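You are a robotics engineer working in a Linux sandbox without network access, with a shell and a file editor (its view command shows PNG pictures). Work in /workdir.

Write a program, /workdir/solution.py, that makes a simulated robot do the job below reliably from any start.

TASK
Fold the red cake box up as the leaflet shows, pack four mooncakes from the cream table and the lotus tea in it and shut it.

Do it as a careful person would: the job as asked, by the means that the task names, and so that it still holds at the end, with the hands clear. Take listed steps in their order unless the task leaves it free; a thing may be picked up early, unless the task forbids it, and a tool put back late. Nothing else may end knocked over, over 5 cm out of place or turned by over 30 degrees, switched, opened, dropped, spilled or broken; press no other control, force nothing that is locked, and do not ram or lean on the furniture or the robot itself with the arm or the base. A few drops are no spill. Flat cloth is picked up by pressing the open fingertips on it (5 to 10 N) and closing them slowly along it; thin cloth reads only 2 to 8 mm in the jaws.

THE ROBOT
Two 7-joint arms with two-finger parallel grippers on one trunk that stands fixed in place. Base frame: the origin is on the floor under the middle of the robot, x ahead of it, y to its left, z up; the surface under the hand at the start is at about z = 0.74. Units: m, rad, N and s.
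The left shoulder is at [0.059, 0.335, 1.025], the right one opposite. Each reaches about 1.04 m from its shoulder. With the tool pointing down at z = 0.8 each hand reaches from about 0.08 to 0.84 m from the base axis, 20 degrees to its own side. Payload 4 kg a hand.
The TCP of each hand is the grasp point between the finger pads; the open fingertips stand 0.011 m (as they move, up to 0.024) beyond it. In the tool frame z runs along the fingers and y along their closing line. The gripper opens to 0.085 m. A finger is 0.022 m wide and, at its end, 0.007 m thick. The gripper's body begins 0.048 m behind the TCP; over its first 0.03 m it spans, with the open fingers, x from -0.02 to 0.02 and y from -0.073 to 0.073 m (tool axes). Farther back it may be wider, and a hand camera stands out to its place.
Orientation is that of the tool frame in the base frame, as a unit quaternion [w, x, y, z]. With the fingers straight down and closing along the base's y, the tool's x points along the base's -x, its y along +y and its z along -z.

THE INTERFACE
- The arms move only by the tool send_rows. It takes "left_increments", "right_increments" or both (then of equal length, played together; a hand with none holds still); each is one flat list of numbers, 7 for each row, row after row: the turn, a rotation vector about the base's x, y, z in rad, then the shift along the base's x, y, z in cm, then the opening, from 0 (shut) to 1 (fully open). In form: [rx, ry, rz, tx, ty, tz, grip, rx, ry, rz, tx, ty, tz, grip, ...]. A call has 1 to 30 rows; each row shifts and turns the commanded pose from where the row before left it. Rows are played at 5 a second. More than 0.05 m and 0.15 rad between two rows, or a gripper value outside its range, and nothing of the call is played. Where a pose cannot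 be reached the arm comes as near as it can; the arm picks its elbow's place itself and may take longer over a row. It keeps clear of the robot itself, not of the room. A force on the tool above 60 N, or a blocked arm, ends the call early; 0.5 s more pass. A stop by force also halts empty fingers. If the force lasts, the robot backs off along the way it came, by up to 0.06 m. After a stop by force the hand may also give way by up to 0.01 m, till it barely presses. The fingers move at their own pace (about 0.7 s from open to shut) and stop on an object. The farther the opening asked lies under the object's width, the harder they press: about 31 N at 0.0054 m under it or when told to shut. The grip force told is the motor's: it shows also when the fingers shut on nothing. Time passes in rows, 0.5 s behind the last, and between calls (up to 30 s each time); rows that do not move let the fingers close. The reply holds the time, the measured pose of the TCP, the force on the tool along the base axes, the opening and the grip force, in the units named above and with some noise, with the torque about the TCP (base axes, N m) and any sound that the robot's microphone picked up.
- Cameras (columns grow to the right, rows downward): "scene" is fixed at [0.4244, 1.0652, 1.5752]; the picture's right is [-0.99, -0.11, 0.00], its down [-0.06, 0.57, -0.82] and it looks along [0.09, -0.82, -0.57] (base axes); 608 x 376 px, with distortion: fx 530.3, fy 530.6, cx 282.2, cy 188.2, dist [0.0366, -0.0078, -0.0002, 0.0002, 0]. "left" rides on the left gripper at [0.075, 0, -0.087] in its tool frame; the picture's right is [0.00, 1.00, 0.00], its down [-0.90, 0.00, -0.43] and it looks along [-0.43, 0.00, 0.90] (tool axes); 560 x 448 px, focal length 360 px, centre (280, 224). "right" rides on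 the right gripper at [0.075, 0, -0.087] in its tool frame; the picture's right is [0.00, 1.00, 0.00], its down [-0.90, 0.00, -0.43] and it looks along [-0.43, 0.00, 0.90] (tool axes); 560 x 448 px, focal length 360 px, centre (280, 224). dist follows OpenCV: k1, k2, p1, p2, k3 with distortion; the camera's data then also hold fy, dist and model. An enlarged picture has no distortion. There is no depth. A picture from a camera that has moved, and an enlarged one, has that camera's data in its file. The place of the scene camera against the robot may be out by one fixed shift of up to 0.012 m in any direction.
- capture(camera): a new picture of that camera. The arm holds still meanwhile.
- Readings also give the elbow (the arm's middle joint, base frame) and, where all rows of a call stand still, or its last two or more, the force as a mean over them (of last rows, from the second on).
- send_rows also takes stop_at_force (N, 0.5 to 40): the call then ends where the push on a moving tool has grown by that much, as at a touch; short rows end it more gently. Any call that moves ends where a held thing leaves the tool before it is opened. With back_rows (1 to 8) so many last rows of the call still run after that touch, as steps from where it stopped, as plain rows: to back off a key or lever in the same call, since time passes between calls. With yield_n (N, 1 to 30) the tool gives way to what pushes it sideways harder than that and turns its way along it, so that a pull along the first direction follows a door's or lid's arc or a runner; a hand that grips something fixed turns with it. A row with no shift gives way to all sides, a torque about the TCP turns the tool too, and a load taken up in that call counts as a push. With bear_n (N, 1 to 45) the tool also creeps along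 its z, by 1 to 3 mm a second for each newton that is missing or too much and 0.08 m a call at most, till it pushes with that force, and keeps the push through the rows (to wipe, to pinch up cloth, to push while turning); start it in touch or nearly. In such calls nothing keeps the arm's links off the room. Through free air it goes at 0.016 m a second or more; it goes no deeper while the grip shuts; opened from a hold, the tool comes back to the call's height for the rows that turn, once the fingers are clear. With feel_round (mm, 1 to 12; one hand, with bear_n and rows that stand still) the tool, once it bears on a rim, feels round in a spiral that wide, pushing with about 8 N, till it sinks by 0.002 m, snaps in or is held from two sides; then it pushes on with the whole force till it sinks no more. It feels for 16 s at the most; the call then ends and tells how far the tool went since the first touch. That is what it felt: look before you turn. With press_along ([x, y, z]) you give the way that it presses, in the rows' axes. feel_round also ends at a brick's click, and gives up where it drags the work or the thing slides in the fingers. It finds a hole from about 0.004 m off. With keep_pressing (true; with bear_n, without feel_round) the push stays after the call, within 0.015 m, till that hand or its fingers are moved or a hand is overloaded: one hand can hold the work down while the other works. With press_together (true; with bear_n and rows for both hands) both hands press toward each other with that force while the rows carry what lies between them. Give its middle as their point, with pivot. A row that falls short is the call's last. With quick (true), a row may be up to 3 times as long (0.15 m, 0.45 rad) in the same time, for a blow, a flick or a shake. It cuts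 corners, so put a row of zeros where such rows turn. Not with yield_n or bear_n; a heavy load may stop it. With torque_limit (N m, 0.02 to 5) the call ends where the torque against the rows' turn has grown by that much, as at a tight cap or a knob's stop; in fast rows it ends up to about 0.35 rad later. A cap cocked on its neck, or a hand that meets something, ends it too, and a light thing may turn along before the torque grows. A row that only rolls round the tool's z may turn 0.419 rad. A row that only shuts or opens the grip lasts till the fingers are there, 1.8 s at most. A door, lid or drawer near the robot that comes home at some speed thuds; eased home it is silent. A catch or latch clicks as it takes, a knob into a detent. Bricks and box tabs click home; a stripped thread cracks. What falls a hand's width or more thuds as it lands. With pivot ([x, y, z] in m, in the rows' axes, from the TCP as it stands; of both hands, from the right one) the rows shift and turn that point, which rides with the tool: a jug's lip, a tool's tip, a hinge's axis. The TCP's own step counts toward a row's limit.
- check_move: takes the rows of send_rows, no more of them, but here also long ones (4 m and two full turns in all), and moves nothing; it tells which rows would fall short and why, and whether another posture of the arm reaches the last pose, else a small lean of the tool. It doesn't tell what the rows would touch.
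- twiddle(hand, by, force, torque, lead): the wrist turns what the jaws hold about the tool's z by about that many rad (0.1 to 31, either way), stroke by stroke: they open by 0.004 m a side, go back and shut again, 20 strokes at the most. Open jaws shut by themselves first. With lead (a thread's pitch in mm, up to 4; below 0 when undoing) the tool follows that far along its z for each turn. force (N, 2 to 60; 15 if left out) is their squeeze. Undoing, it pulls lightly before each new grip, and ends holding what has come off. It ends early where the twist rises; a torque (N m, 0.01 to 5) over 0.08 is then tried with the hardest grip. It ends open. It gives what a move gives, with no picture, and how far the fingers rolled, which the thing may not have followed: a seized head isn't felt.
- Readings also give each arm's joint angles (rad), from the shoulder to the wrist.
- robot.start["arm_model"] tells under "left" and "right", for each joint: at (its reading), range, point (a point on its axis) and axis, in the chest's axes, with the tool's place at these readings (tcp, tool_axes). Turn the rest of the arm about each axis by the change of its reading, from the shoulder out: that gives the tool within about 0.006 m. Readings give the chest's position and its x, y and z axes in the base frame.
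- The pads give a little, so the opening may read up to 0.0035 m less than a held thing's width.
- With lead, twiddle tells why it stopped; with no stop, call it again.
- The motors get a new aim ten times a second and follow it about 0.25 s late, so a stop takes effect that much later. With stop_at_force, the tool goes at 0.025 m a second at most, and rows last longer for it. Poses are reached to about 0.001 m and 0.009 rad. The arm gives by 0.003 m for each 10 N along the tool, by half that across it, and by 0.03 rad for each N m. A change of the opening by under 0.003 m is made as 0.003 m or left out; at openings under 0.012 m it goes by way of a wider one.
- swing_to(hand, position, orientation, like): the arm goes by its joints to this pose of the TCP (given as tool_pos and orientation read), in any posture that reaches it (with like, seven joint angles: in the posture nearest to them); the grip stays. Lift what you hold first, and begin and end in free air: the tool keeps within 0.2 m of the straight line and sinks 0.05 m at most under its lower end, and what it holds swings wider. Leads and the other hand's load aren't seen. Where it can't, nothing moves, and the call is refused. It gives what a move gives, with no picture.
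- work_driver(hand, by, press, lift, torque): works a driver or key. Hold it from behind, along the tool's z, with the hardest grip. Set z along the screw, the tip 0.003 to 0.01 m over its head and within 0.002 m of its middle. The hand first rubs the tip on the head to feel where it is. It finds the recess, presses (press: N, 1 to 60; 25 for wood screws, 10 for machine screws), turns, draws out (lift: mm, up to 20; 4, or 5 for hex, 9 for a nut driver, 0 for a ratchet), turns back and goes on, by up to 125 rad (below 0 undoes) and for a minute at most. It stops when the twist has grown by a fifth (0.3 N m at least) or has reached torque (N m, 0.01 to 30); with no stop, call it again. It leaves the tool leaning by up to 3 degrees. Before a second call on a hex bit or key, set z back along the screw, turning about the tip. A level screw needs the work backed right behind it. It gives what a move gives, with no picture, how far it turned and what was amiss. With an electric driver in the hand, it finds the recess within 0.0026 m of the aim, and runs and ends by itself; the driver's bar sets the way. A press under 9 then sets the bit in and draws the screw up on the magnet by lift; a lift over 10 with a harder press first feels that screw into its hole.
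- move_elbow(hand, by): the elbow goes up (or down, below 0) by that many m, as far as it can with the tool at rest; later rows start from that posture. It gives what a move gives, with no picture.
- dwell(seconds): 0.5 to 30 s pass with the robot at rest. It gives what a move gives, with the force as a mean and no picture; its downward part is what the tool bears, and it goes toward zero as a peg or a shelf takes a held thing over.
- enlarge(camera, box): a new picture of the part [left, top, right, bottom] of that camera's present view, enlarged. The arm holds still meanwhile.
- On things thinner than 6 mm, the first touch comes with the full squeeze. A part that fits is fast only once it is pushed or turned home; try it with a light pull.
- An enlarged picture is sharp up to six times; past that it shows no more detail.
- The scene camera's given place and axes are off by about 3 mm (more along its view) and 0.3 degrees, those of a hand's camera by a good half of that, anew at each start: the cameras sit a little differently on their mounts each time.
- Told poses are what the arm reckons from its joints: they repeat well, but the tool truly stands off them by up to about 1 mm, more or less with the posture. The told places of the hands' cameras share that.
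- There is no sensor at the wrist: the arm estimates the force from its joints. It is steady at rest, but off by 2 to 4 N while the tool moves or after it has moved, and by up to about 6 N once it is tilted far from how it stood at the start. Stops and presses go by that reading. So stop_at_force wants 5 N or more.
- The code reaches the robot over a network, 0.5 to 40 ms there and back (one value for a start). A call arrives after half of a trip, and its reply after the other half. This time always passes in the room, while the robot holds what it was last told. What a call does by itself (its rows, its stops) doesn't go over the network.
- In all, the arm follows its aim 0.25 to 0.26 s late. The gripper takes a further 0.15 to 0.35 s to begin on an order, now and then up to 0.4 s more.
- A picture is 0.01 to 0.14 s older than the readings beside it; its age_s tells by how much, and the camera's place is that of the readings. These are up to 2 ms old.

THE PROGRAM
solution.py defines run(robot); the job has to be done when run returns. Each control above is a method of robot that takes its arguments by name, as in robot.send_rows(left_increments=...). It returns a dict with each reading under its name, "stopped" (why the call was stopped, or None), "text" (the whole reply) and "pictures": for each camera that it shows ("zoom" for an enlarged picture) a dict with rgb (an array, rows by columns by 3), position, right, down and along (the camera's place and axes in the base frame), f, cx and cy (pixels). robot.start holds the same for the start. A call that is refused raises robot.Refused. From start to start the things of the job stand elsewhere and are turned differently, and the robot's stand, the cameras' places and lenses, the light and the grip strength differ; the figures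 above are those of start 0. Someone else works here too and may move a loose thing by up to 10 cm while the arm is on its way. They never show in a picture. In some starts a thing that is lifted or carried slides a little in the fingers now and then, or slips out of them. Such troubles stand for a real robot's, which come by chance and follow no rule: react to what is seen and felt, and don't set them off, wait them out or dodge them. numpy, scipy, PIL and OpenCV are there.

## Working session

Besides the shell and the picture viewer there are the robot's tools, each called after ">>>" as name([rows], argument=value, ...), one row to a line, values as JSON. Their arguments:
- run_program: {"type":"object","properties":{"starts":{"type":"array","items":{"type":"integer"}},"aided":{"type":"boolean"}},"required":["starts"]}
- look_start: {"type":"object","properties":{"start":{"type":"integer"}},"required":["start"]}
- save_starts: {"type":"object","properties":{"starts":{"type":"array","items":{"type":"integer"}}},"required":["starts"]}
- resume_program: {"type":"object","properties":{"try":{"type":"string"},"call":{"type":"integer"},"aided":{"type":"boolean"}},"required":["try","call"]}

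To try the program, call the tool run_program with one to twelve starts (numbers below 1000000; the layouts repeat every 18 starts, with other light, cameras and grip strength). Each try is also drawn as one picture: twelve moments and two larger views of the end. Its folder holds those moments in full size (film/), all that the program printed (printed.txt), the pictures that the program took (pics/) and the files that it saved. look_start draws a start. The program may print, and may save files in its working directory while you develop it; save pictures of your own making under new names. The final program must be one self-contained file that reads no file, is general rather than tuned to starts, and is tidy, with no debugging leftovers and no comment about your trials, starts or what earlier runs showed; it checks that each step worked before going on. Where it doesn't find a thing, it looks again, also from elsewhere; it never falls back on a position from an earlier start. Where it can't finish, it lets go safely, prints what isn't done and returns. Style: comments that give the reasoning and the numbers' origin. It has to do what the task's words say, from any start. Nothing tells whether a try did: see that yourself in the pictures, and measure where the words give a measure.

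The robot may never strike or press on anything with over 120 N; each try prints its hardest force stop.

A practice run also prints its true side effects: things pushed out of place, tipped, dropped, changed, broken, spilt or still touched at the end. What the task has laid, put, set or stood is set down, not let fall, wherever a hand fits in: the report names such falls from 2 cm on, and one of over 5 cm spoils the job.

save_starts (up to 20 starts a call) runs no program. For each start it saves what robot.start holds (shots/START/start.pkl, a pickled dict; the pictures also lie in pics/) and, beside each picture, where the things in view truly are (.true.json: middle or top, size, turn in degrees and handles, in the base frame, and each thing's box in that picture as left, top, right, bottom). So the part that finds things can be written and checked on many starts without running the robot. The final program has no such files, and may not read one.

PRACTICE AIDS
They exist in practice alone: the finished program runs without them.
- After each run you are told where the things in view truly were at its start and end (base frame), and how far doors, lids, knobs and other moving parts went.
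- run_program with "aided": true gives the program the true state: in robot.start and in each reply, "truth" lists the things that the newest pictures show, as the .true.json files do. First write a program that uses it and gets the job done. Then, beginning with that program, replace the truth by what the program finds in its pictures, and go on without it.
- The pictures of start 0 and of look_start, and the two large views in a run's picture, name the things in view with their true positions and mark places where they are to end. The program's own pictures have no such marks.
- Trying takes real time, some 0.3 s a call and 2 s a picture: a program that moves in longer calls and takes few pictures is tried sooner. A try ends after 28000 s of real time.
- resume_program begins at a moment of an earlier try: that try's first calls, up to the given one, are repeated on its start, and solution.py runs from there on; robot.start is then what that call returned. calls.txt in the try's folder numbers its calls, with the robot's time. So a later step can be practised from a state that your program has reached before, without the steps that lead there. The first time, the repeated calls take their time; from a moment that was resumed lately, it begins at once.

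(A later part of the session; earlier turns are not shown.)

```bash
cd /workdir; cat src/30_sight.py
```

```text
# ------------------------------------------------------------------------------------------------
# Seeing. There is no depth, so things are found by drawing their known shapes into a picture and
# shifting them till they cover their own colour best.

def ramp(value, low, high):
    return np.clip((value - low) / (high - low), 0, 1)


def climb(score, start, steps, halvings):
    """Pattern search for the highest score, with steps that are halved as it closes in."""
    best, top = np.array(start, float), score(start)
    for k in range(halvings + 1):
        moves = [sign * row for row in np.diag(steps) / 2 ** k for sign in (1, -1)]
        for _ in range(12):
            before = top
            for move in moves:
                value = score(best + move)
                if value > top:
                    best, top = best + move, value
            if top == before:
                break
    return best, top


# What the shut gripper hides from its own camera, in focal lengths from the picture's centre.
OWN_HAND = np.array(both_ways([(0.065, 0.065), (0.125, 0.11), (0.145, 0.295), (0.33, 0.295),
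                               (1.2, 0.88), (1.2, 1.2)]))


class View:
    """One picture of a hand's camera. `white` is the table's colour in that camera."""

    def __init__(self, picture, white=None, jaws_shut=True):
        self.axes = np.array([picture["right"], picture["down"], picture["along"]], float)
        self.eye = np.array(picture["position"]) * 1000
        self.f, self.centre = picture["f"], vec(picture["cx"], picture["cy"]) - 0.5
        rgb = cv2.GaussianBlur(picture["rgb"].astype(np.float32), (0, 0), 0.7)
        if white is None:
            green = rgb[..., 1]
            white = np.median(rgb[green >= np.percentile(green, 60)], axis=0)
        self.white = white
        r, g, b = np.moveaxis(rgb * (white.mean() / white).astype(np.float32), -1, 0)
        self.grey = g
        # Colour ratios do not depend on the light's strength. Against a grey table the card has
        # red 0.5 and yellow 0, a cake red 0.25 and yellow 0.3, and the tea red -0.35.
        red, yellow = (r - g) / (r + g + 10), (g - b) / (g + b + 10)
        self.card = ramp(red, 0.12, 0.32) * (1 - ramp(yellow, 0.06, 0.16))
        self.colour = {"cake": ramp(red, 0.03, 0.11) * ramp(yellow, 0.08, 0.18),
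                       "tea": ramp(-red, 0.07, 0.2)}
        # Glare and shade leave only a tinge, too faint to find a thing by but good to outline it.
        self.tinge = {"cake": ramp(red, 0.03, 0.07) * (1 - self.card * ramp(red, 0.28, 0.36)),
                      "tea": ramp(-red, 0.055, 0.09)}
        # The grippers are nearly black and may hide anything, so such pixels count neither way.
        self.clear = np.float32(ramp(np.maximum(r, g), 0.18 * white.mean(), 0.3 * white.mean()))
        if jaws_shut:
            for image in (self.clear, self.card):
                cv2.fillPoly(image, [np.int32(self.centre + self.f * OWN_HAND)], 0)

    def pixels(self, points):
        p = (points - self.eye) @ self.axes.T
        return self.centre + self.f * p[..., :2] / np.maximum(p[..., 2:], 20)

    def ground(self, pixel, height):
        """The point at this height over the table that is seen at the pixel."""
        ray = np.r_[(np.asarray(pixel) - self.centre) / self.f, 1] @ self.axes
        return self.eye + ray * (TABLE + height - self.eye[2]) / min(ray[2], -0.05)

    def evidence(self, share):
        return (share - (1 - share) * self.clear).astype(np.float32)

    def paint(self, canvas, points, value):
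        corners = np.round(self.pixels(points) * 16).astype(np.int32)
        cv2.fillPoly(canvas, [corners], value, cv2.LINE_8, 4)

    def draw_card(self, shape, frame):
        """Where the card should look red: the faces turned to the camera, less the cut edges that
        point up, which are brown. These edges show an ear against the red floor behind it."""
        canvas = np.zeros(self.grey.shape, np.uint8)
        edges = []
        for name, (points, normal) in shape.items():
            points, normal = frame.to_base(points), frame.axes @ normal
            skin = normal * CARD / 2 * np.sign(normal @ (self.eye - points[0]))
            self.paint(canvas, points + skin, 1)
            if abs(normal[2]) < 0.8 and name.endswith(("side", "ear", "wing", "flap", "inner wall")):
                middle = points[:, 2].mean()
                    if min(a[2], b[2]) > middle and abs(a[2] - b[2]) < np.linalg.norm(a - b) / 2:
                        edges.append(np.array([a + skin, b + skin, b - skin, a - skin]))
        for edge in edges:
            self.paint(canvas, edge, 0)
        return canvas


def covered(evidence, canvas):
    return cv2.mean(evidence, canvas)[0] * cv2.countNonZero(canvas)


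class CardFit:
    """Fits the card's place and the angles of its creases to some views."""

    def __init__(self, views):
        self.views = views
        self.evidence = [cv2.GaussianBlur(v.evidence(v.card), (0, 0), 0.8) for v in views]

    def score(self, shape, frame):
        return sum(covered(e, v.draw_card(shape, frame)) for v, e in zip(self.views, self.evidence))

    def place(self, frame, angles, step=16):
        shape = card_shape(angles)
        # One degree moves the card's outline by about 3 mm.
        best, _ = climb(lambda p: self.score(shape, Frame(*p)), frame.place,
                        [step, step, step / 3], int(np.log2(step / 0.25)))
        return Frame(*best)

    def disagreement(self, frame, angles):
        """By how much each view sees the card beside the mean of them all."""
        shape = card_shape(angles)
        shifts = [climb(lambda d: covered(e, v.draw_card(shape, Frame(*frame.place + np.r_[d, 0]))),
                        (0, 0), (2, 2), 3)[0] for v, e in zip(self.views, self.evidence)]
        mean = np.mean(shifts, axis=0)
        return np.clip(shifts - mean, -5, 5)

    def search(self):
        """The flat blank, wherever it lies: its area's middle is 68 mm from the floor's."""
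        view = max(self.views, key=lambda v: v.card.sum())
        count, _, stats, middles = cv2.connectedComponentsWithStats(np.uint8(view.card > 0.5))
        if count < 2:
            return Frame()
        middle = view.ground(middles[1 + np.argmax(stats[1:, cv2.CC_STAT_AREA])], CARD)
        shape = card_shape({})
        guesses = [vec(*(middle + spin(a) @ vec(0, 68, 0))[:2], a) for a in range(-180, 180, 20)]
        fits = [climb(lambda p: self.score(shape, Frame(*p)), g, [40, 40, 10], 1) for g in guesses]
        return self.place(Frame(*max(fits, key=lambda fit: fit[1])[0]), {})

    def angle(self, frame, angles, name, low, high):
        def score(angle):
            return self.score(card_shape({**angles, name: angle}), frame)
        rough = max(np.arange(low, high + 1, 3), key=score)
        return float(max(rough + np.arange(-2, 2.1, 0.5), key=score))

    def quality(self, frame, angles):
        """The share of the drawn card that is red indeed, where no gripper hides it."""
        shape = card_shape(angles)
        red = told = 0
        for view in self.views:
            canvas = view.draw_card(shape, frame)
            card = np.maximum(view.card, np.maximum(*view.colour.values()))
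            red += covered(card, canvas)
            told += covered(np.maximum(card, view.clear), canvas)
        return red / max(told, 5000)


def table_edge(views):
    """x of the table's front edge, or None. It runs across the robot's front, and is the farthest
    sharp line that crosses the whole of a view."""
    xs, ys = np.arange(220.0, 520.0), np.arange(-600.0, 600.0, 4)
    grid = np.stack([*np.meshgrid(xs, ys, indexing="ij"), np.full((len(xs), len(ys)), TABLE)], -1)
    steps = []
    for view in views:
        uv = view.pixels(grid).astype(np.float32)
        free = view.clear * (1 - cv2.dilate(view.card, np.ones((9, 9))))
        grey, free = (cv2.remap(np.float32(image), uv[..., 0], uv[..., 1], cv2.INTER_LINEAR)
                      for image in (np.log(view.grey + 5), free))
        step = grey[3:] - grey[:-3]
        steps.append(np.ma.array(step, mask=np.minimum(free[3:], free[:-3]) < 0.95))
    step = np.ma.concatenate(steps, axis=1)
    strength = np.abs(np.ma.median(step, axis=1).filled(0)) * (step.count(axis=1) > 60)
    lines = np.flatnonzero(strength > 0.025)      # grain and soft shadows stay under 0.01
    if len(lines) == 0:
        return None
    first = max(lines[-1] - 4, 0)
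    return xs[first + np.argmax(strength[first:lines[-1] + 1])] + 1.5


# What is packed, as measured in pictures: cakes 52 across and 27 high, the tea 50 x 40 x 28. Each
# way that a thing can lie is (length, width, height); the first is the usual one.
POSTURES = {"cake": [(52, 52, 27), (52, 27, 52)], "tea": [(50, 40, 28), (50, 28, 40), (40, 28, 50)]}
Item = namedtuple("Item", "kind at heading size match whole")


def corners(kind, size):
    if kind == "tea":
        unit = [(x, y, z) for x in (-1, 1) for y in (-1, 1) for z in (-1, 1)]
    else:
        ring = [(cos(a), sin(a)) for a in range(0, 360, 20)]
        flat = size == POSTURES["cake"][0]
        unit = [(c, s, k) if flat else (c, k, s) for c, s in ring for k in (-1, 1)]
    return (np.array(unit) + UP) * size / 2


def fit_item(view, kind, blob, floor):
    """The place, heading and posture in which the thing's outline fits the blob best."""
    evidence = cv2.GaussianBlur(view.evidence(np.maximum(blob, 0.8 * view.tinge[kind])), (0, 0), 1)
    middle = np.argwhere(blob > 0.5).mean(axis=0)[::-1]

    def outline(points, place):
        canvas = np.zeros(blob.shape, np.uint8)
        uv = view.pixels(Frame(*place).to_base(points + UP * floor))
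        cv2.fillConvexPoly(canvas, cv2.convexHull(np.int32(np.round(uv * 16))), 1, cv2.LINE_8, 4)
        return canvas

    # Of a thing that the picture's border or the gripper cuts off, the posture can't be told.
    rim = cv2.dilate(blob, np.ones((7, 7))) - blob
    whole = blob[2:-2, 2:-2].sum() == blob.sum() and (rim * view.clear).sum() > 0.9 * rim.sum()
    fits = []
    for size in POSTURES[kind] if whole else POSTURES[kind][:1]:
        points, at = corners(kind, size), view.ground(middle, floor + size[2] / 2)[:2]

        def score(place):
            return covered(evidence, outline(points, place))
        start = max((vec(*at, a) for a in range(0, 180, 15)), key=score)
        place, top = climb(score, start, [4, 4, 8], 3)
        # An odd posture has to fit clearly better than the usual one.
        fits.append((top / blob.sum() - 0.08 * (size != POSTURES[kind][0]), place, size))
    match, place, size = max(fits, key=lambda fit: fit[0])
    return Item(kind, place[:2], place[2], size, match, whole)


def blobs(view, kind):
    """The patches of a thing's colour that are as large as it, each with where it is."""
    # Opening removes the card's thin brown edges; the hull fills print, pattern and glare.
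    mask = cv2.morphologyEx(np.uint8(view.colour[kind] > 0.5), cv2.MORPH_CLOSE, np.ones((3, 3)))
    mask = cv2.morphologyEx(mask, cv2.MORPH_OPEN, np.ones((4, 4)))
    for contour in cv2.findContours(mask, cv2.RETR_EXTERNAL, cv2.CHAIN_APPROX_NONE)[0]:
        at = view.ground(contour[:, 0].mean(axis=0), 14)
        scale = view.f / np.linalg.norm(at - view.eye)                 # px per mm
        # Beyond the hands' reach stand other tables, whose things are not ours.
        if not (250 < at[0] < 1020 and abs(at[1]) < 650):
            continue
        parts = [contour[:, 0]]
        # From above either thing covers about 2100 mm2. Cakes that touch make one larger patch,
        # whose rim is shared out among the points that lie deepest in it.
        if kind == "cake" and 3600 < cv2.contourArea(cv2.convexHull(contour)) / scale ** 2 < 16000:
            depth = cv2.distanceTransform(cv2.drawContours(0 * mask, [contour], 0, 1, -1),
                                          cv2.DIST_L2, 5)
            middles = []
            while depth.max() > 17 * scale:
                middles.append(cv2.minMaxLoc(depth)[3])
                cv2.circle(depth, middles[-1], int(44 * scale), 0, -1)
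            if len(middles) > 1:
                nearest = np.linalg.norm(contour - middles, axis=2).argmin(axis=1)
                parts = [parts[0][nearest == k] for k in set(nearest)]
        for hull in map(cv2.convexHull, parts):
            if 900 < cv2.contourArea(hull) / scale ** 2 < 4200:
                yield (cv2.fillConvexPoly(np.zeros(mask.shape, np.float32), hull, 1),
                       view.ground(hull[:, 0].mean(axis=0), 14))


def find_items(view, floor_at=lambda point: 0):
    """Cakes and tea in a view. `floor_at` tells how high over the table a thing there stands."""
    items = [fit_item(view, kind, blob, floor_at(at))
             for kind in POSTURES for blob, at in blobs(view, kind)]
    return [item for item in items if item.match > 0.4]
```

```bash
cd /workdir; cat src/40_arms.py src/50_job.py
```

```text
# ------------------------------------------------------------------------------------------------
# Moving. A pose is (x, y, z, yaw, lean x, lean y, gap): the point between the fingertips, the turn
# about the vertical, how far and which way the wrist leans out from over the tips, and the jaws'
# opening. With yaw 0 the jaws close along y and the camera is on the robot's side of the hand.

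SHOULDER = {"left": vec(59, 335, 1025), "right": vec(59, -335, 1025)}
WRIST = 309.0           # behind the TCP, and
ARM = 724.0             # the most from shoulder to wrist, less a reserve: both from arm_model
OPEN = 85.0
FINGER = 11.0           # half the fingers' width, where they end square
ROUND = 3.5             # across their thickness they end round, with this radius


def tool(yaw, lean=(0, 0)):
    return turn((-lean[1], lean[0], 0), 1) @ spin(yaw) @ np.diag([-1.0, 1.0, -1.0])


def pose(at, yaw, lean=(0, 0), gap=0.0, by=(0, 0, 0)):
    """The pose that puts the point `by` (tool axes, from between the tips) at `at`."""
    return np.r_[np.asarray(at, float) - tool(yaw, lean) @ by, yaw, lean, gap]


def moved(p, x=0, y=0, z=0, gap=None):
    return np.r_[p[:3] + (x, y, z), p[3:6], p[6] if gap is None else gap]


def finger_length(gap):
    """The fingers swing on links, so the tips stand 11 (open) to 24 (shut) beyond the TCP."""
    return np.sqrt(57.5 ** 2 - (gap / 2 - 5.5) ** 2) - 33


def tcp(p):
    axes = tool(p[3], p[4:6])
    return p[:3] - axes[:, 2] * finger_length(p[6]), axes


def within_reach(hand, p):
    """The base-frame pose, with a yaw that the last joint allows, and leant toward the shoulder as
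    far as the arm needs to get there."""
    p = p.copy()
    p[3] = SIDE[hand] * np.clip(SIDE[hand] * p[3], -20, 283)
    for _ in range(4):
        point, axes = tcp(p)
        arm = point - WRIST * axes[:, 2] - SHOULDER[hand]
        excess = np.linalg.norm(arm) - ARM
        if excess > 0:
            p[4:6] -= arm[:2] / np.linalg.norm(arm[:2]) * np.degrees(excess / WRIST)
    return p


class Arms:
    """Moves the hands through poses given in `frame`, and tells their readings in it."""

    def __init__(self, robot):
        self.robot, self.state, self.frame = robot, robot.start, Frame()
        self.clicks = 0
        self.aim = {}                              # the commanded poses, in the base frame
        for hand in HANDS:
            self.take_aim(hand, 135 * SIDE[hand], np.clip(self.gap(hand), 0, OPEN))

    def call(self, control, **arguments):
        try:
            self.state = getattr(self.robot, control)(**arguments)
        except self.robot.Refused as refusal:
            raise Trouble(f"{control} was refused: {refusal}") from refusal
        self.clicks += sum(line.count("click") for line in self.state["text"].splitlines()
                           if line.startswith("heard"))

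    def wait(self, seconds):
        self.call("dwell", seconds=seconds)

    def gap(self, hand):
        return self.state[hand + "_finger_gap"] * 1000

    def squeeze(self, hand):
        return self.state[hand + "_finger_force"]

    def force(self, hand):
        return np.array(self.state[hand + "_force"]) @ self.frame.axes

    def measured(self, hand, gap):
        w, x, y, z = self.state[hand + "_orientation"]
        axes = Rotation.from_quat([x, y, z, w]).as_matrix()
        point = np.array(self.state[hand + "_tool_pos"]) * 1000
        return point + axes[:, 2] * finger_length(gap), axes

    def tip(self, hand, by=(0, 0, 0)):
        """Where a point of the fingers is. The arm is springy, so under load this is not the aim."""
        point, axes = self.measured(hand, self.gap(hand))
        return self.frame.from_base(point + axes @ by)

    def take_aim(self, hand, yaw_near, gap):
        """Makes the measured pose the commanded one, as the robot does after a stop."""
        point, axes = self.measured(hand, gap)
        back = -axes[:, 2]
        lean = back[:2] / np.sinc(np.arccos(min(back[2], 1)) / np.pi) * 180 / np.pi
        yaw = bearing(turn((lean[1], -lean[0], 0), 1) @ -axes[:, 0])
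        self.aim[hand] = np.r_[point, yaw_near + wrap(yaw - yaw_near), lean, gap]

    def to_base(self, p):
        f = self.frame
        return np.r_[f.to_base(p[:3]), p[3] + f.heading, f.axes[:2, :2] @ p[4:6], p[6]]

    def now(self, hand):
        f, p = self.frame, self.aim[hand]
        return np.r_[f.from_base(p[:3]), p[3] - f.heading, p[4:6] @ f.axes[:2, :2], p[6]]

    def eased(self, hand):
        """The pose just above where the hand truly is. A pressing hand aims deep and to one side,
        and lifted from there it would drag the card along."""
        p = self.now(hand)
        return np.r_[self.frame.from_base(self.measured(hand, p[6])[0]) + 2 * UP, p[3:]]

    def rows(self, paths, step, degrees):
        """The hands' paths cut into rows of at most so many mm and degrees, played together."""
        count = max(len(path) for path in paths.values())
        paths = {hand: np.array([self.aim[hand]] + path + path[-1:] * (count - len(path)))
                 for hand, path in paths.items()}
        rows = {hand: [] for hand in paths}
        for k in range(count):
            legs = [path[k + 1] - path[k] for path in paths.values()]
            cuts = max(max(np.linalg.norm(leg[:3]) / step,
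                           (abs(leg[3]) + np.hypot(*leg[4:6])) / degrees) for leg in legs)
            cuts = max(int(np.ceil(cuts - 1e-6)), 1)
            for (hand, path), leg in zip(paths.items(), legs):
                rows[hand] += [within_reach(hand, path[k] + leg * (j + 1) / cuts)
                               for j in range(cuts)]
        return rows

    def increments(self, hand, rows):
        numbers = []
        for p in rows:
            (start, start_axes), (end, end_axes) = tcp(self.aim[hand]), tcp(p)
            numbers += [*Rotation.from_matrix(end_axes @ start_axes.T).as_rotvec(),
                        *(end - start) / 10, np.clip(p[6] / OPEN, 0, 1)]
            self.aim[hand] = p
        return [float(n) for n in numbers]

    def go(self, paths, step=35, degrees=7.5, carrying=False, **options):
        """Takes the hands through their lists of poses. Raises Trouble where the robot stops."""
        rows = self.rows({hand: [within_reach(hand, self.to_base(p)) for p in path]
                          for hand, path in paths.items()}, step, degrees)
        for _ in range(12):
            left_over = len(next(iter(rows.values())))
            if left_over == 0:
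                return
            count = int(np.ceil(left_over / np.ceil(left_over / 30)))
            self.call("send_rows", **options,
                      **{hand + "_increments": self.increments(hand, path[:count])
                         for hand, path in rows.items()})
            why = self.state["stopped"]
            if not why and "out of reach" not in self.state["text"]:
                rows = {hand: path[count:] for hand, path in rows.items()}
                continue
            row = re.search(r"row (\d+)", why or self.state["text"])
            row = min(int(row[1]), count) - 1 if row else count - 1
            rest = {hand: rows[hand][row:] if hand in rows else [self.aim[hand]] for hand in HANDS}
            for hand in HANDS if why else rows:
                self.take_aim(hand, rest[hand][0][3], rest[hand][0][6])
            if carrying or "held thing left" not in (why or ""):
                raise Trouble(why or "a pose was out of reach")
            # Card that slides off a finger counts as a lost load. That stop takes the pressure
            # off both hands, so both go on to their aims.
            rows = self.rows(rest, step, degrees)
        raise Trouble("the move was stopped again and again")

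    def move(self, hand, *path, **options):
        self.go({hand: list(path)}, **options)

    def travel(self, goals):
        """Through free air, in long rows, to one pose for each hand."""
        self.go({hand: [p] for hand, p in goals.items()}, step=50, degrees=20, quick=True)
        # Increments add up, so an error that a stop left behind would stay. Here it is taken out.
        off = [hand for hand, p in goals.items() if np.linalg.norm(self.tip(hand) - p[:3]) > 2.5]
        if off:
            print('   off', [(h, self.tip(h) - goals[h][:3]) for h in off])
            for hand in off:
                self.take_aim(hand, self.aim[hand][3], goals[hand][6])
            self.go({hand: [goals[hand]] for hand in off})

    def lower(self, hand, p):
        """Down to a pose that should be in free air; meeting something on the way is Trouble."""
        self.move(hand, p, stop_at_force=10)

    def press(self, hand, p, newtons):
        """From above the pose `p`, where the fingers touch, presses straight down."""
        self.lower(hand, moved(p, z=6))
        free = self.force(hand)
        aim = moved(p, z=-0.45 * newtons)
        self.move(hand, p, aim, step=5)
        # The arm gives about 0.65 mm per N, and pushes sideways as it does; both are corrected.
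        for _ in range(4):
            missing = UP * newtons - (self.force(hand) - free)
            if np.abs(missing).max() < 3.5:
                break
            aim = moved(aim, *np.clip(-missing * (0.4, 0.4, 0.65), -12, 12))
            aim[2] = max(aim[2], p[2] - 32)        # some 40 off its aim, an arm counts as blocked
            self.move(hand, aim, step=6)


def fingertip(at, yaw, lean=(0, 0)):
    """The pose with the shut fingers' lowest point at `at`."""
    slope = tool(yaw, lean)[2, 0]
    return pose(at, yaw, lean, by=(-FINGER * np.sign(slope) * (abs(slope) > 0.1), 0, 0))


# ------------------------------------------------------------------------------------------------
# Keeping track of the box.

# The arms' joints with the hands over the table and the elbows up and out, as they mostly start.
EASY_JOINTS = {"left": [-0.18, 0.47, -0.70, 1.45, 0.31, 1.33, 2.60],
               "right": [-0.43, 0.60, -0.95, 1.46, 0.49, 1.33, 2.58]}
# Between steps each hand waits over its half of the card, its camera outward. From there it sees
# 330 of the card's length past its fingers and 650 across, so together they see all of it.
WATCH = {"left": pose((0, 95, 295), 270), "right": pose((0, -255, 295), -270)}
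# From where the hands look the table over, 370 above it: x, y to the hand's own side, and lean.
LOOKOUTS = [(420, 240, 0), (620, 240, -20), (340, 400, 0), (540, 420, -15)]


class Job:
    """The robot, and what is known of the box: its frame and the angles of its creases."""

    def __init__(self, robot):
        self.robot, self.arms = robot, Arms(robot)
        self.white = dict.fromkeys(HANDS)
        self.angles = dict.fromkeys(PANELS, 0.0)
        self.camera_error = np.zeros((2, 2))       # of each hand where it watches
        self.edge, self.patience = None, 5
        self.items = []                  # cakes and tea as last seen
        self.pinned = None               # the hand that holds the card down, its pose and its tip

    def view(self, hand):
        picture = self.robot.capture(camera=hand)["pictures"][hand]
        view = View(picture, self.white[hand], self.arms.gap(hand) < 5)
        self.white[hand] = view.white
        return view

    def local(self, at):
        """A place on the table, from the base frame to the box's."""
        return self.arms.frame.from_base([*at[:2], TABLE])[:2]

    def floor_at(self, at):
        return CARD * np.all(np.abs(self.local(at)) < (HALF_X, HALF_Y))

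    def note_items(self, view, within=(-np.inf, np.inf)):
        """Finds the cakes and tea between these Y, and keeps them in mind instead of older
        sightings; a glimpse of a part does not replace one."""
        seen = [item for item in find_items(view, self.floor_at)
                if within[0] < self.local(item.at)[1] < within[1]]
        for new in seen:
            others = [old for old in self.items if np.linalg.norm(old.at - new.at) > 35]
            if new.whole or len(others) == len(self.items):
                self.items = others + [new]
        return seen

    def stand_back(self):
        """Both hands go straight up, clear of the walls, and on to where they watch."""
        arms = self.arms
        for hand in HANDS:
            if arms.squeeze(hand) > 2 and arms.gap(hand) > 1.5:        # a step broke off in a grip
                arms.move(hand, *[moved(arms.now(hand), gap=min(arms.gap(hand) + 20, OPEN))] * 4)
        self.pinned = None
        paths = {hand: [arms.eased(hand)] for hand in HANDS}
        if min(path[0][2] for path in paths.values()) < 70:
            arms.go({hand: [p, moved(p, z=max(75 - p[2], 0))] for hand, (p,) in paths.items()})
        arms.travel(WATCH)

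    def look(self, unknown):
        """Finds the box again, and the angles of the creases in `unknown` within their ranges."""
        def fit_angles():
            for name, (low, high) in unknown.items():
                self.angles[name] = fit.angle(frame, self.angles, name, low, high)

        def move_cameras(errors):
            for view, error in zip(self.views, errors):
                view.eye[:2] -= error

        for _ in range(2):
            self.stand_back()
            self.views = [self.view(hand) for hand in HANDS]
            fit, frame = CardFit(self.views), self.arms.frame
            move_cameras(self.camera_error @ frame.axes[:2, :2].T)
            for step in (16, 2, 1):
                fit_angles()
                frame = fit.place(frame, self.angles, step)
                # Each camera sits 2 mm or so off its told place, which would read as 2 degrees on
                # a wall. While the card lies flat, it shows by how much they differ.
                if not unknown and not any(self.angles.values()):
                    errors = fit.disagreement(frame, self.angles)
                    move_cameras(errors)
                    self.camera_error += errors @ self.arms.frame.axes[:2, :2]
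            fit_angles()
            shift, self.arms.frame = frame.place - self.arms.frame.place, frame
            # Far from where it was expected, the box was seen only in part.
            if np.hypot(*shift[:2]) < 40 and abs(shift[2]) < 10:
                break
        if self.angles["lid"] < 10:
            # The box's floor is in full view, so what is not seen on it now is not there. Beyond
            # the back wall's crease, walls and lid may hide things from either hand.
            self.items = [item for item in self.items if not self.floor_at(item.at)]
            self.note_items(self.views[0], (-HALF_Y, np.inf))
            self.note_items(self.views[1], (-np.inf, -HALF_Y))

    def attempt(self, step, *arguments):
        """A step that goes wrong only says so: the look after it tells what is left to do."""
        try:
            step(self, *arguments)
            return True
        except Trouble as trouble:
            print(f"Trouble in {step.__name__}: {trouble}")
            return False

    def begin(self, hand, ready, pin, newtons):
        """Brings a hand to the pose `ready`, and the other to hold the card down at `pin`. The card
        slides on the table under 0.4 of the force that it is held with."""
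        arms, other = self.arms, OTHER[hand]
        arms.travel({hand: ready, other: moved(pin, z=30)})
        self.pinned = other, arms.frame.to_base(pin[:3])
        arms.press(other, pin, newtons)
        self.pinned = other, arms.frame.to_base(arms.tip(other))

    def follow_pin(self):
        """The pinning finger goes along with the card, and so tells how far that has slid."""
        hand, before = self.pinned
        now = self.arms.frame.to_base(self.arms.tip(hand))
        self.arms.frame = Frame(*self.arms.frame.place + np.r_[(now - before)[:2], 0])
        self.pinned = hand, now


def find_blank(job):
    """Looks the table over from high up: for its edge, the blank, and what lies about."""
    arms = job.arms
    for hand in HANDS:
        joints = np.array(arms.state[hand + "_joint angles"])
        if np.abs(joints - EASY_JOINTS[hand])[:6].max() > 1:
            arms.call("swing_to", hand=hand, position=[0.45, 0.25 * SIDE[hand], 1.1],
                      orientation=[0, 0, 1, 0], like=EASY_JOINTS[hand])
            arms.take_aim(hand, 0, arms.aim[hand][6])
    views = []
    for x, y, lean in LOOKOUTS:
        arms.go({hand: [pose((x, y * SIDE[hand], 370), 0, (lean, 0))] for hand in HANDS})
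        views += [job.view(hand) for hand in HANDS]
        if len(views) < 4:
            continue
        job.edge = table_edge(views[:2]) or table_edge(views[2:])
        for pair in zip(views[::2], views[1::2]):
            fit = CardFit(pair)
            arms.frame = fit.search()
            print('   blank', arms.frame.place, fit.quality(arms.frame, {}))
            # Where the blank is found, over nine tenths of its drawing are red.
            if job.edge and fit.quality(arms.frame, {}) > 0.8:
                for view in views:
                    job.note_items(view)
                return
    raise Trouble("the blank or the table's edge was not found")


def work_area():
    """Outline of the blank with the places where a finger comes down beside it, as points."""
    outlines = [points[:, :2] for points, _ in card_shape({}).values()]
    edges = [np.linspace(a, b, 6) for o in outlines for a, b in zip(o, np.roll(o, 1, axis=0))]
    landings = [(sx * x, y) for sx in (1, -1) for x, y in ((190, 15), (178, -225))]
    return np.vstack(edges), np.array(landings + [(0, 222), (0, -373)])


def better_place(job):
    """Where the blank is best worked on, or None if it lies well enough: square to the robot, as
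    near as the table's edge leaves room for a finger, and clear of the cakes there and on the way."""
    outline, landings = work_area()
    things = np.array([[*item.at, TABLE] for item in job.items]).reshape(-1, 3)
    start = job.arms.frame.place

    def room(points, place):
        local = Frame(*place).from_base(things)[:, None, :2]
        return np.linalg.norm(local - points, axis=2).min(initial=100) - 30

    def merit(place):
        way = min(room(outline, start + (place - start) * k / 4) for k in (1, 2, 3, 4))
        # The far side is in easy reach of both hands with the floor's middle near y = 40.
        return (min(way, 12) + 2 * min(room(landings, place), 12)
                - 0.2 * (place[0] - job.edge) - 0.05 * abs(place[1] - 40))

    best = max((vec(job.edge + x, y, 0) for x in (180, 190, 200) for y in range(-60, 171, 10)),
               key=merit)
    if (170 < start[0] - job.edge < 215 and abs(start[2]) < 5
            and merit(start) > merit(best) - job.patience):
        return None
    return Frame(*best)


def slide(job, goal):
    """Slides the card with a finger near each of its ends. They grip only a little better than the
    table does (0.6 against 0.4), so to turn it they need all the lever that there is."""
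    arms, start = job.arms, job.arms.frame
    ends = {"left": 163 if job.angles["front wall"] < 8 else 35,
            "right": -316 if job.angles["flap"] < 8 else -265}
    spots = {hand: fingertip((0, y, CARD), 270 * SIDE[hand], (0, 8 * SIDE[hand]))
             for hand, y in ends.items()}
    arms.travel({hand: moved(p, z=30) for hand, p in spots.items()})
    for hand in HANDS:
        arms.press(hand, spots[hand], 14)
    held = {hand: arms.now(hand) for hand in HANDS}
    for share in (1 / 3, 2 / 3, 1):
        arms.frame = Frame(*start.place + (goal.place - start.place) * share)
        aims = {}
        for hand, p in held.items():
            # The arm's give leaves the card some 6 behind the aim.
            way = p[:3] - goal.from_base(start.to_base(p[:3]))
            aims[hand] = [moved(p, *way * 6 / max(np.linalg.norm(way), 6))]
        arms.go(aims, step=14)
    say(job, 'slid')


def put_in_place(job):
    """Slides the box to where it is worked on, if it has left that place or a cake has come near."""
    for _ in range(5):
        goal = better_place(job)
        if goal is None:
            break
        print('   goal', goal.place)
        job.attempt(slide, goal)
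        job.look({})


def lay_out(job):
    find_blank(job)
    job.look({})
    put_in_place(job)
    job.patience = 15
```

```bash
cd /workdir; cat src/60_fold.py
```

```text
# ------------------------------------------------------------------------------------------------
# Folding. A crease springs back: held for some seconds at an angle, it keeps 0.68 of what lay over
# 16 degrees. So each panel is bent well past its place, and further if it then falls short.

KEEPS = 0.68
HOLD = 5.0                    # s


def ray(angle):
    return vec(cos(angle), sin(angle))


def behind(angle):
    """In a crease's plane, the normal of the outer face of a panel that stands at this angle."""
    return vec(sin(angle), -cos(angle))


HINGE = vec(0, CARD / 2)


class Crease:
    """The upright plane across a crease on the table, in (u outward, z up), and a hand in it."""

    def __init__(self, arms, name, hand, yaw, through=(0, 0), lean=(0, 0)):
        self.arms, self.hand, self.yaw, self.lean = arms, hand, yaw, lean
        self.out, through = PANELS[name].out, vec(*through, 0)
        self.origin = through + self.out * ((PANELS[name].hinge - through) @ self.out)
        # The shut fingers' square corner that faces the crease. Where they lean along the crease,
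        # one of the round tips stands a little lower than their middle.
        self.inner = vec(-FINGER * np.sign(tool(yaw)[:, 0] @ self.out), 0, 0)
        self.sag = ROUND * (1 - cos(np.hypot(*lean)) + sin(np.hypot(*lean)))

    def point(self, uz):
        return self.origin + self.out * uz[0] + UP * uz[1]

    def flat(self, vector):
        return vec(vector @ self.out, vector[2])

    def corner(self, uz):
        """The pose with the inner corner of the upright, shut fingers there."""
        return pose(self.point(uz) + UP * self.sag, self.yaw, self.lean, by=self.inner)

    def corner_now(self):
        return self.flat(self.arms.tip(self.hand, self.inner) - self.origin) - (0, self.sag)

    def tips(self, uz, lean, gap):
        """With the jaws closing across the crease: the pose that has the point between the
        middles of the two round tips there, and leans outward by `lean`."""
        return pose(self.point(uz), self.yaw, self.out[:2] * lean, gap, by=(0, 0, -ROUND))

    def tips_now(self):
        half = self.arms.gap(self.hand) / 2 + ROUND
        return [self.flat(self.arms.tip(self.hand, (0, y, -ROUND)) - self.origin)
                for y in (-half, half)]

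    def move(self, *path, **options):
        self.arms.move(self.hand, *path, **options)


def bite(job, crease, edge, newtons):
    """The finger stands on the table and presses its square corner on the card's cut edge. Returns
    how far the aim lies past the edge."""
    arms, hand = job.arms, crease.hand
    free = arms.force(hand)
    aim = vec(edge - 0.55 * newtons, -2)
    crease.move(crease.corner((edge + 7, -2)), crease.corner((edge + 6, -2)), crease.corner(aim),
                step=5)
    for _ in range(5):
        push, load = crease.flat(arms.force(hand) - free)
        missing = newtons - (push - 0.4 * max(load, 0))
        if missing < 2:
            break
        aim -= min(0.7 * missing, 6), np.clip(0.4 * (3 - load), -2, 2)
        crease.move(crease.corner(aim), step=3)
    job.follow_pin()
    felt = crease.corner_now()
    print('   bite', aim, felt, vec(push, load), arms.tip(OTHER[hand]), arms.force(OTHER[hand]))
    if missing > 5 or abs(felt[0] - edge) > 9 or felt[1] > 2.5:
        raise Trouble("the finger did not find the card's edge")
    # The edge tells where the crease is better than the pictures did; the pad sinks in by 0.5.
    arms.frame = Frame(*arms.frame.to_base(crease.out * (felt[0] + 0.5 - edge))[:2],
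                       arms.frame.heading)
    return edge - crease.flat(arms.now(hand)[:3] - crease.origin)[0] + FINGER


def beside_edge(crease, angle, length):
    """Where the finger waits to come down beside a panel's edge."""
    return crease.corner(length * ray(angle) + (8, 30))


def stand_up(job, crease, angle, length, newtons):
    """Takes a panel that stands at `angle` to upright. The finger ends 12 under its edge."""
    def arc(past, angles):
        radii = length - np.interp(angles, (50, 90), (past, 12))
        return [crease.corner(HINGE + r * ray(a)) for r, a in zip(radii, angles)]

    past, edge = 12, length * ray(angle)
    job.arms.lower(crease.hand, crease.corner((edge[0] + 8, max(edge[1] - 12, 6))))
    if edge[1] < 8:
        # Card lies too flat for a finger to get under it, but its edge rises with the finger by
        # friction. It slips off the tip at some 20 degrees and stays a little raised; then a second
        # bite takes it well above the tip.
        past = bite(job, crease, edge[0], newtons)
        crease.move(*[crease.corner(length * ray(a) - (past, 0)) for a in range(3, 25, 3)], step=5)
        say(job, 'first', crease.hand)
        crease.move(crease.corner((length + 8, length * sin(20))), crease.corner((length + 8, 6)),
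                    step=12)
    if edge[1] < 16:
        past, angle = bite(job, crease, edge[0], newtons), 0
    crease.move(*arc(past, np.append(np.arange(angle + 6, 90, 6), 95)), step=7)
    job.follow_pin()


def bend_over(job, crease, length, over):
    """Bends an upright panel on to the angle `over`, holds it there and lets it come back."""
    radius = length - 12

    def against(angle):
        return crease.corner(HINGE + radius * ray(angle) + CARD / 2 * behind(angle))

    # The arm's give costs about 7 degrees; where the finger truly is tells the panel's angle.
    aim = over + 4
    crease.move(*map(against, np.linspace(100, aim, 8)), step=6)
    for _ in range(3):
        job.follow_pin()
        at = crease.corner_now() - HINGE
        angle = bearing(at) + np.degrees(np.arcsin(CARD / 2 / np.linalg.norm(at)))
        print('   over', over, 'aim %.0f is %.1f' % (aim, angle), at, job.arms.force(crease.hand), job.arms.frame.place)
        if abs(over - angle) > 25:
            raise Trouble("the panel did not give way")
        if angle > over - 1.5:
            break
        aim += over - angle + 1
        crease.move(against(aim), step=4)
    job.arms.wait(HOLD)
    rest = KEEPS * (over - 16) - 18
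    crease.move(*map(against, np.linspace(over - 15, rest, 6)), moved(against(rest), z=45), step=15)


def on_flat(hand, x, y):
    """Where a hand pins flat card, leaning out of the other's way."""
    return fingertip((x, y, CARD), 270 * SIDE[hand], (0, 25 * SIDE[hand]))


ON_FRONT_WALL = fingertip((0, HALF_Y - WALL_TOP / 2, WALL + CARD), 180, (0, 8))
FIRM = 36                     # N on the pin against a bite of 15; the robot stops at 60


def fold_panel(job, name, over):
    """A side wall, a wing or the flap. The working hand's camera faces the robot, so that it
    stays clear of the leaflet."""
    out, length, angle = PANELS[name].out, PANELS[name].length, job.angles[name]
    if name.endswith("side"):
        length += 1.5
        crease = Crease(job.arms, name, "left", 0, (0, 15), (0, 15))
        pin = on_flat("right", -50 * out[0], -12)
    elif name.endswith("wing"):
        crease = Crease(job.arms, name, "right", 0, (0, -242), (0, -15))
        pin = on_flat("left", -30 * out[0], -215)
    else:
        crease = Crease(job.arms, name, "right", -270)
        pin = on_flat("left", 0, -185)
    job.begin(crease.hand, beside_edge(crease, angle, length), pin, FIRM)
    stand_up(job, crease, angle, length, 15)
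    bend_over(job, crease, length, over)


def fold_ear(job, name, over):
    """An ear stands upright on its side wall, so a finger sweeps it round from behind."""
    arms, (side, end, _) = job.arms, name.split()
    sx, sy = PANELS[side + " side"].out[0], PANELS[name].out[1]
    hand, pin = ("left", on_flat("right", 0, -55)) if end == "front" else ("right", ON_FRONT_WALL)
    hinge = vec(sx * (HALF_X + 25 * cos(job.angles[side + " side"])), PANELS[name].hinge[1], 22)

    def against(angle):
        along = vec(-sx * sin(angle), sy * cos(angle), 0)
        back = vec(sx * cos(angle), sy * sin(angle), 0)
        thickness = np.abs(back) @ (13, FINGER, 0)
        return pose(hinge + 40 * along + (thickness + CARD / 2) * back, 270 * SIDE[hand])

    # Bending the side over may have splayed its ears by some 30 degrees.
    ready = moved(against(-50), z=40)
    if job.pinned:
        arms.travel({hand: ready})
    else:
        job.begin(hand, ready, pin, 22)
    arms.lower(hand, against(-50))
    arms.move(hand, *map(against, np.linspace(-35, over, 17)), step=11)
    say(job, 'ear')
    arms.wait(HOLD)
    arms.move(hand, *map(against, over - vec(15, 30, 45, 60, 75)), moved(against(over - 75), z=50),
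              step=17)


def bend(job, names, fold, over, wanted, also):
    """Folds these panels by `fold`, looks, and tries again with those that fall short of the
    angle `wanted` by more than 5 degrees. `also` names what else may have moved."""
    over, todo = dict.fromkeys(names, over), names
    for _ in range(4):
        put_in_place(job)
        for name in todo:
            if not job.attempt(fold, name, over[name]):
                break
        job.look({**dict.fromkeys(names, (-5, 125)), **also})
        todo = [name for name in names if job.angles[name] < wanted - 5]
        if not todo:
            return
        for name in todo:
            if job.angles[name] > wanted - 25:
                over[name] = min(over[name] + (wanted - job.angles[name]) / KEEPS, 172)
    raise Trouble(f"the {todo[0]} does not stay up")


def fold_sides(job):
    for side in ("near", "far"):
        ears = {f"{side} {end} ear": (-45, 10) for end in ("front", "back")}
        bend(job, [side + " side"], fold_panel, 143, 83, ears)


def fold_ears(job, end):
    bend(job, [f"{side} {end} ear" for side in ("near", "far")], fold_ear, 158, 90,
         {"near side": (60, 100), "far side": (60, 100)})


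def crease_front(job):
    """Stands the front wall up against the ears, and creases the inner wall over its top."""
    crease = Crease(job.arms, "front wall", "left", 270)
    angle = job.angles["front wall"]
    job.begin("left", beside_edge(crease, angle, 100), on_flat("right", 0, -55), FIRM)
    # The strip is 100 long and jointed: it needs less lift than a side, and could buckle.
    stand_up(job, crease, angle, 100, 12)
    say(job, 'up')

    def on_inner_wall(angle):
        """34 from its root, the aim 5 beyond its face; `angle` counts from upright."""
        root = HINGE + (-2, WALL) + WALL_TOP * ray(90 + angle)
        return crease.corner(root + 34 * ray(90 + angle) - 3.5 * behind(90 + angle))

    crease.move(*map(on_inner_wall, (15, 30, 45, 60, 75, 82)), step=6)
    say(job, 'bent')
    job.arms.wait(HOLD)
    off = on_inner_wall(50)
    crease.move(on_inner_wall(70), off, moved(off, y=25, z=8), moved(off, y=55, z=15),
                moved(off, y=85, z=15), moved(off, y=85, z=45), step=14)


PINCH = (45, 0)               # off the middle, so that the other hand finds room on the wall


def roll_front(job):
    """One open finger holds the front wall upright while the other takes the inner wall over and
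    down. Then the jaws shut on both walls, which brings the tabs over their slots."""
    arms = job.arms
    crease = Crease(arms, "front wall", "left", 180, PINCH)

    def astride(wall, inner):
        """Both tips on the card, with the front wall at `wall` and the inner wall bent by `inner`."""
        clear = ROUND + CARD / 2
        root = HINGE + WALL * ray(wall) + WALL_TOP * ray(wall + min(inner - 12, 90))
        upper = root + 37 * ray(wall + inner) + clear * behind(wall + inner)
        lower = HINGE + min(35, upper[1] - HINGE[1]) * ray(wall) + clear * behind(wall)
        lean, span = 180 - bearing(upper - lower) % 360, np.linalg.norm(upper - lower)
        if lean > 55:                              # any flatter, and the hand meets the table
            lean, span = 55, 55
        middle = upper + ray(-lean) * span / 2 - 3 * ray(90 - lean)
        return crease.tips(middle, lean, span - 2 * ROUND)

    first = astride(35, 40)
    job.begin("left", moved(first, y=25, z=75), on_flat("right", 0, -55), FIRM)
    crease.move(moved(first, y=12), step=25)
    crease.move(first, *[astride(*w) for w in ((50, 45), (70, 48), (84, 52), (85, 60), (86, 70),
                                               (87, 80), (88, 90))], step=5, degrees=4)
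    say(job, 'roll1')
    job.follow_pin()
    crease.move(*[astride(90, inner) for inner in range(100, 151, 10)], step=5, degrees=4)
    say(job, 'roll2')
    lock_front(job)


def lock_front(job):
    """The left hand pinches both walls together, and the right presses on their top till the two
    tabs click home. Let go before that, the inner wall may spring out again."""
    arms = job.arms
    crease = Crease(arms, "front wall", "left", 180, PINCH)

    def jaws(gap, u=-WALL_TOP / 2):
        return [crease.tips((u, 13.5), 0, gap)] * 3

    if not job.pinned:
        job.begin("left", moved(jaws(50, -16)[0], z=65), on_flat("right", 0, -55), FIRM)
        arms.lower("left", jaws(50, -16)[0])
    # The inner wall's edge drags over the floor. Pulling outward helps the jaws past that, and
    # they then read the two walls' 10 mm.
    for u in range(-8, 25, 4):
        job.follow_pin()
        crease.move(*jaws(0, u))
        say(job, 'push%d' % u)
        if arms.gap("left") < 11.5:
            break
    else:
        raise Trouble("the inner wall did not come up to the front wall")
    crease.move(*jaws(0))
    job.pinned = None
    arms.move("right", arms.eased("right"), moved(arms.eased("right"), z=20),
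              pose((-70, -30, 85), -270, (-30, -20)))
    top = fingertip((-70, arms.tip("left")[1], WALL + CARD + 2), -270, (-30, -5))
    arms.move("right", moved(top, z=30))
    for newtons in (22, 33, 44):
        arms.press("right", top, newtons)
        say(job, 'seat%d' % newtons)
        if arms.clicks < 2:
            # The pinch's friction may be holding the inner wall up.
            crease.move(*jaws(13), *jaws(0))
            say(job, 'slack')
        if arms.clicks >= 2:
            break
    arms.go({"left": jaws(30) + [moved(jaws(30)[0], z=60)],
             "right": [arms.now("right")] * 3 + [arms.eased("right")]})
    arms.move("right", pose((-70, -60, 110), -270, (-20, -15)))


def fold_front(job):
    """Creased, the wall springs back to about 50 degrees. It stays up only once it is rolled."""
    job.arms.clicks = 0
    for _ in range(6):
        put_in_place(job)
        wall = job.angles["front wall"]
        job.attempt(crease_front if wall < 30 else roll_front if wall < 80 else lock_front)
        job.angles.update({"wall top": 33, "inner wall": 35})
        job.look({"front wall": (-5, 95), "near side": (70, 95), "far side": (70, 95)})
        if job.angles["front wall"] < 30:
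            job.angles.update({"wall top": 0, "inner wall": 0})
            job.look({"front wall": (-5, 27)})
        elif job.angles["front wall"] >= 80:
            job.angles.update({"front wall": 90, "wall top": 90, "inner wall": 90})
            if job.arms.clicks >= 2:
                return
    raise Trouble("the inner wall's tabs did not click home")


def fold_lid_flaps(job):
    """The wings end just past upright, so that they drop inside the walls. The flap is left at 69:
    its spring against the front wall is all that holds the lid shut."""
    for name, over, wanted in (("near wing", 160, 94), ("far wing", 160, 94), ("flap", 116, 69)):
        bend(job, [name], fold_panel, over, wanted, {})


def swing_back_wall(job):
    """The right hand takes the near wing and swings lid and back wall up by it, as one plate."""
    arms, hinge = job.arms, PANELS["back wall"].hinge
    start = job.angles["back wall"]

    def on_wing(angle, gap=0, back=0):
        # The hand turns a little less than the back wall, as it would lie on the box otherwise.
        # The lid lags by as much, which is within what its crease springs back from.
        at = hinge + turn((1, 0, 0), -angle) @ (vec(-100, -184.5, 19) - hinge)
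        return pose(at, -90, (0, -38 + 0.8 * angle), gap, by=(0, 0, back))

    job.begin("right", moved(on_wing(start, 32, 38), z=30), fingertip((60, 20, CARD), 90, (0, 20)),
              27)
    arms.move("right", on_wing(start, 32, 38), on_wing(start, 32), *[on_wing(start)] * 4, step=15)
    say(job, 'grip')
    if not 1.5 < arms.gap("right") < 6:
        raise Trouble("the jaws missed the wing")
    arms.move("right", *map(on_wing, np.linspace(start, 88, 10)), step=10)
    say(job, 'top')
    arms.wait(HOLD)
    arms.move("right", *map(on_wing, (80, 70, 60, 52)), *[on_wing(52, 32)] * 3,
              on_wing(52, 32, 45), step=12)


def raise_back(job):
    """The back wall stays at some 36 degrees, high enough for fingers to get under the lid."""
    for _ in range(4):
        job.attempt(swing_back_wall)
        job.look({"back wall": (-5, 70)})
        if job.angles["back wall"] > 28:
            return
    raise Trouble("the back wall does not stay up")
```

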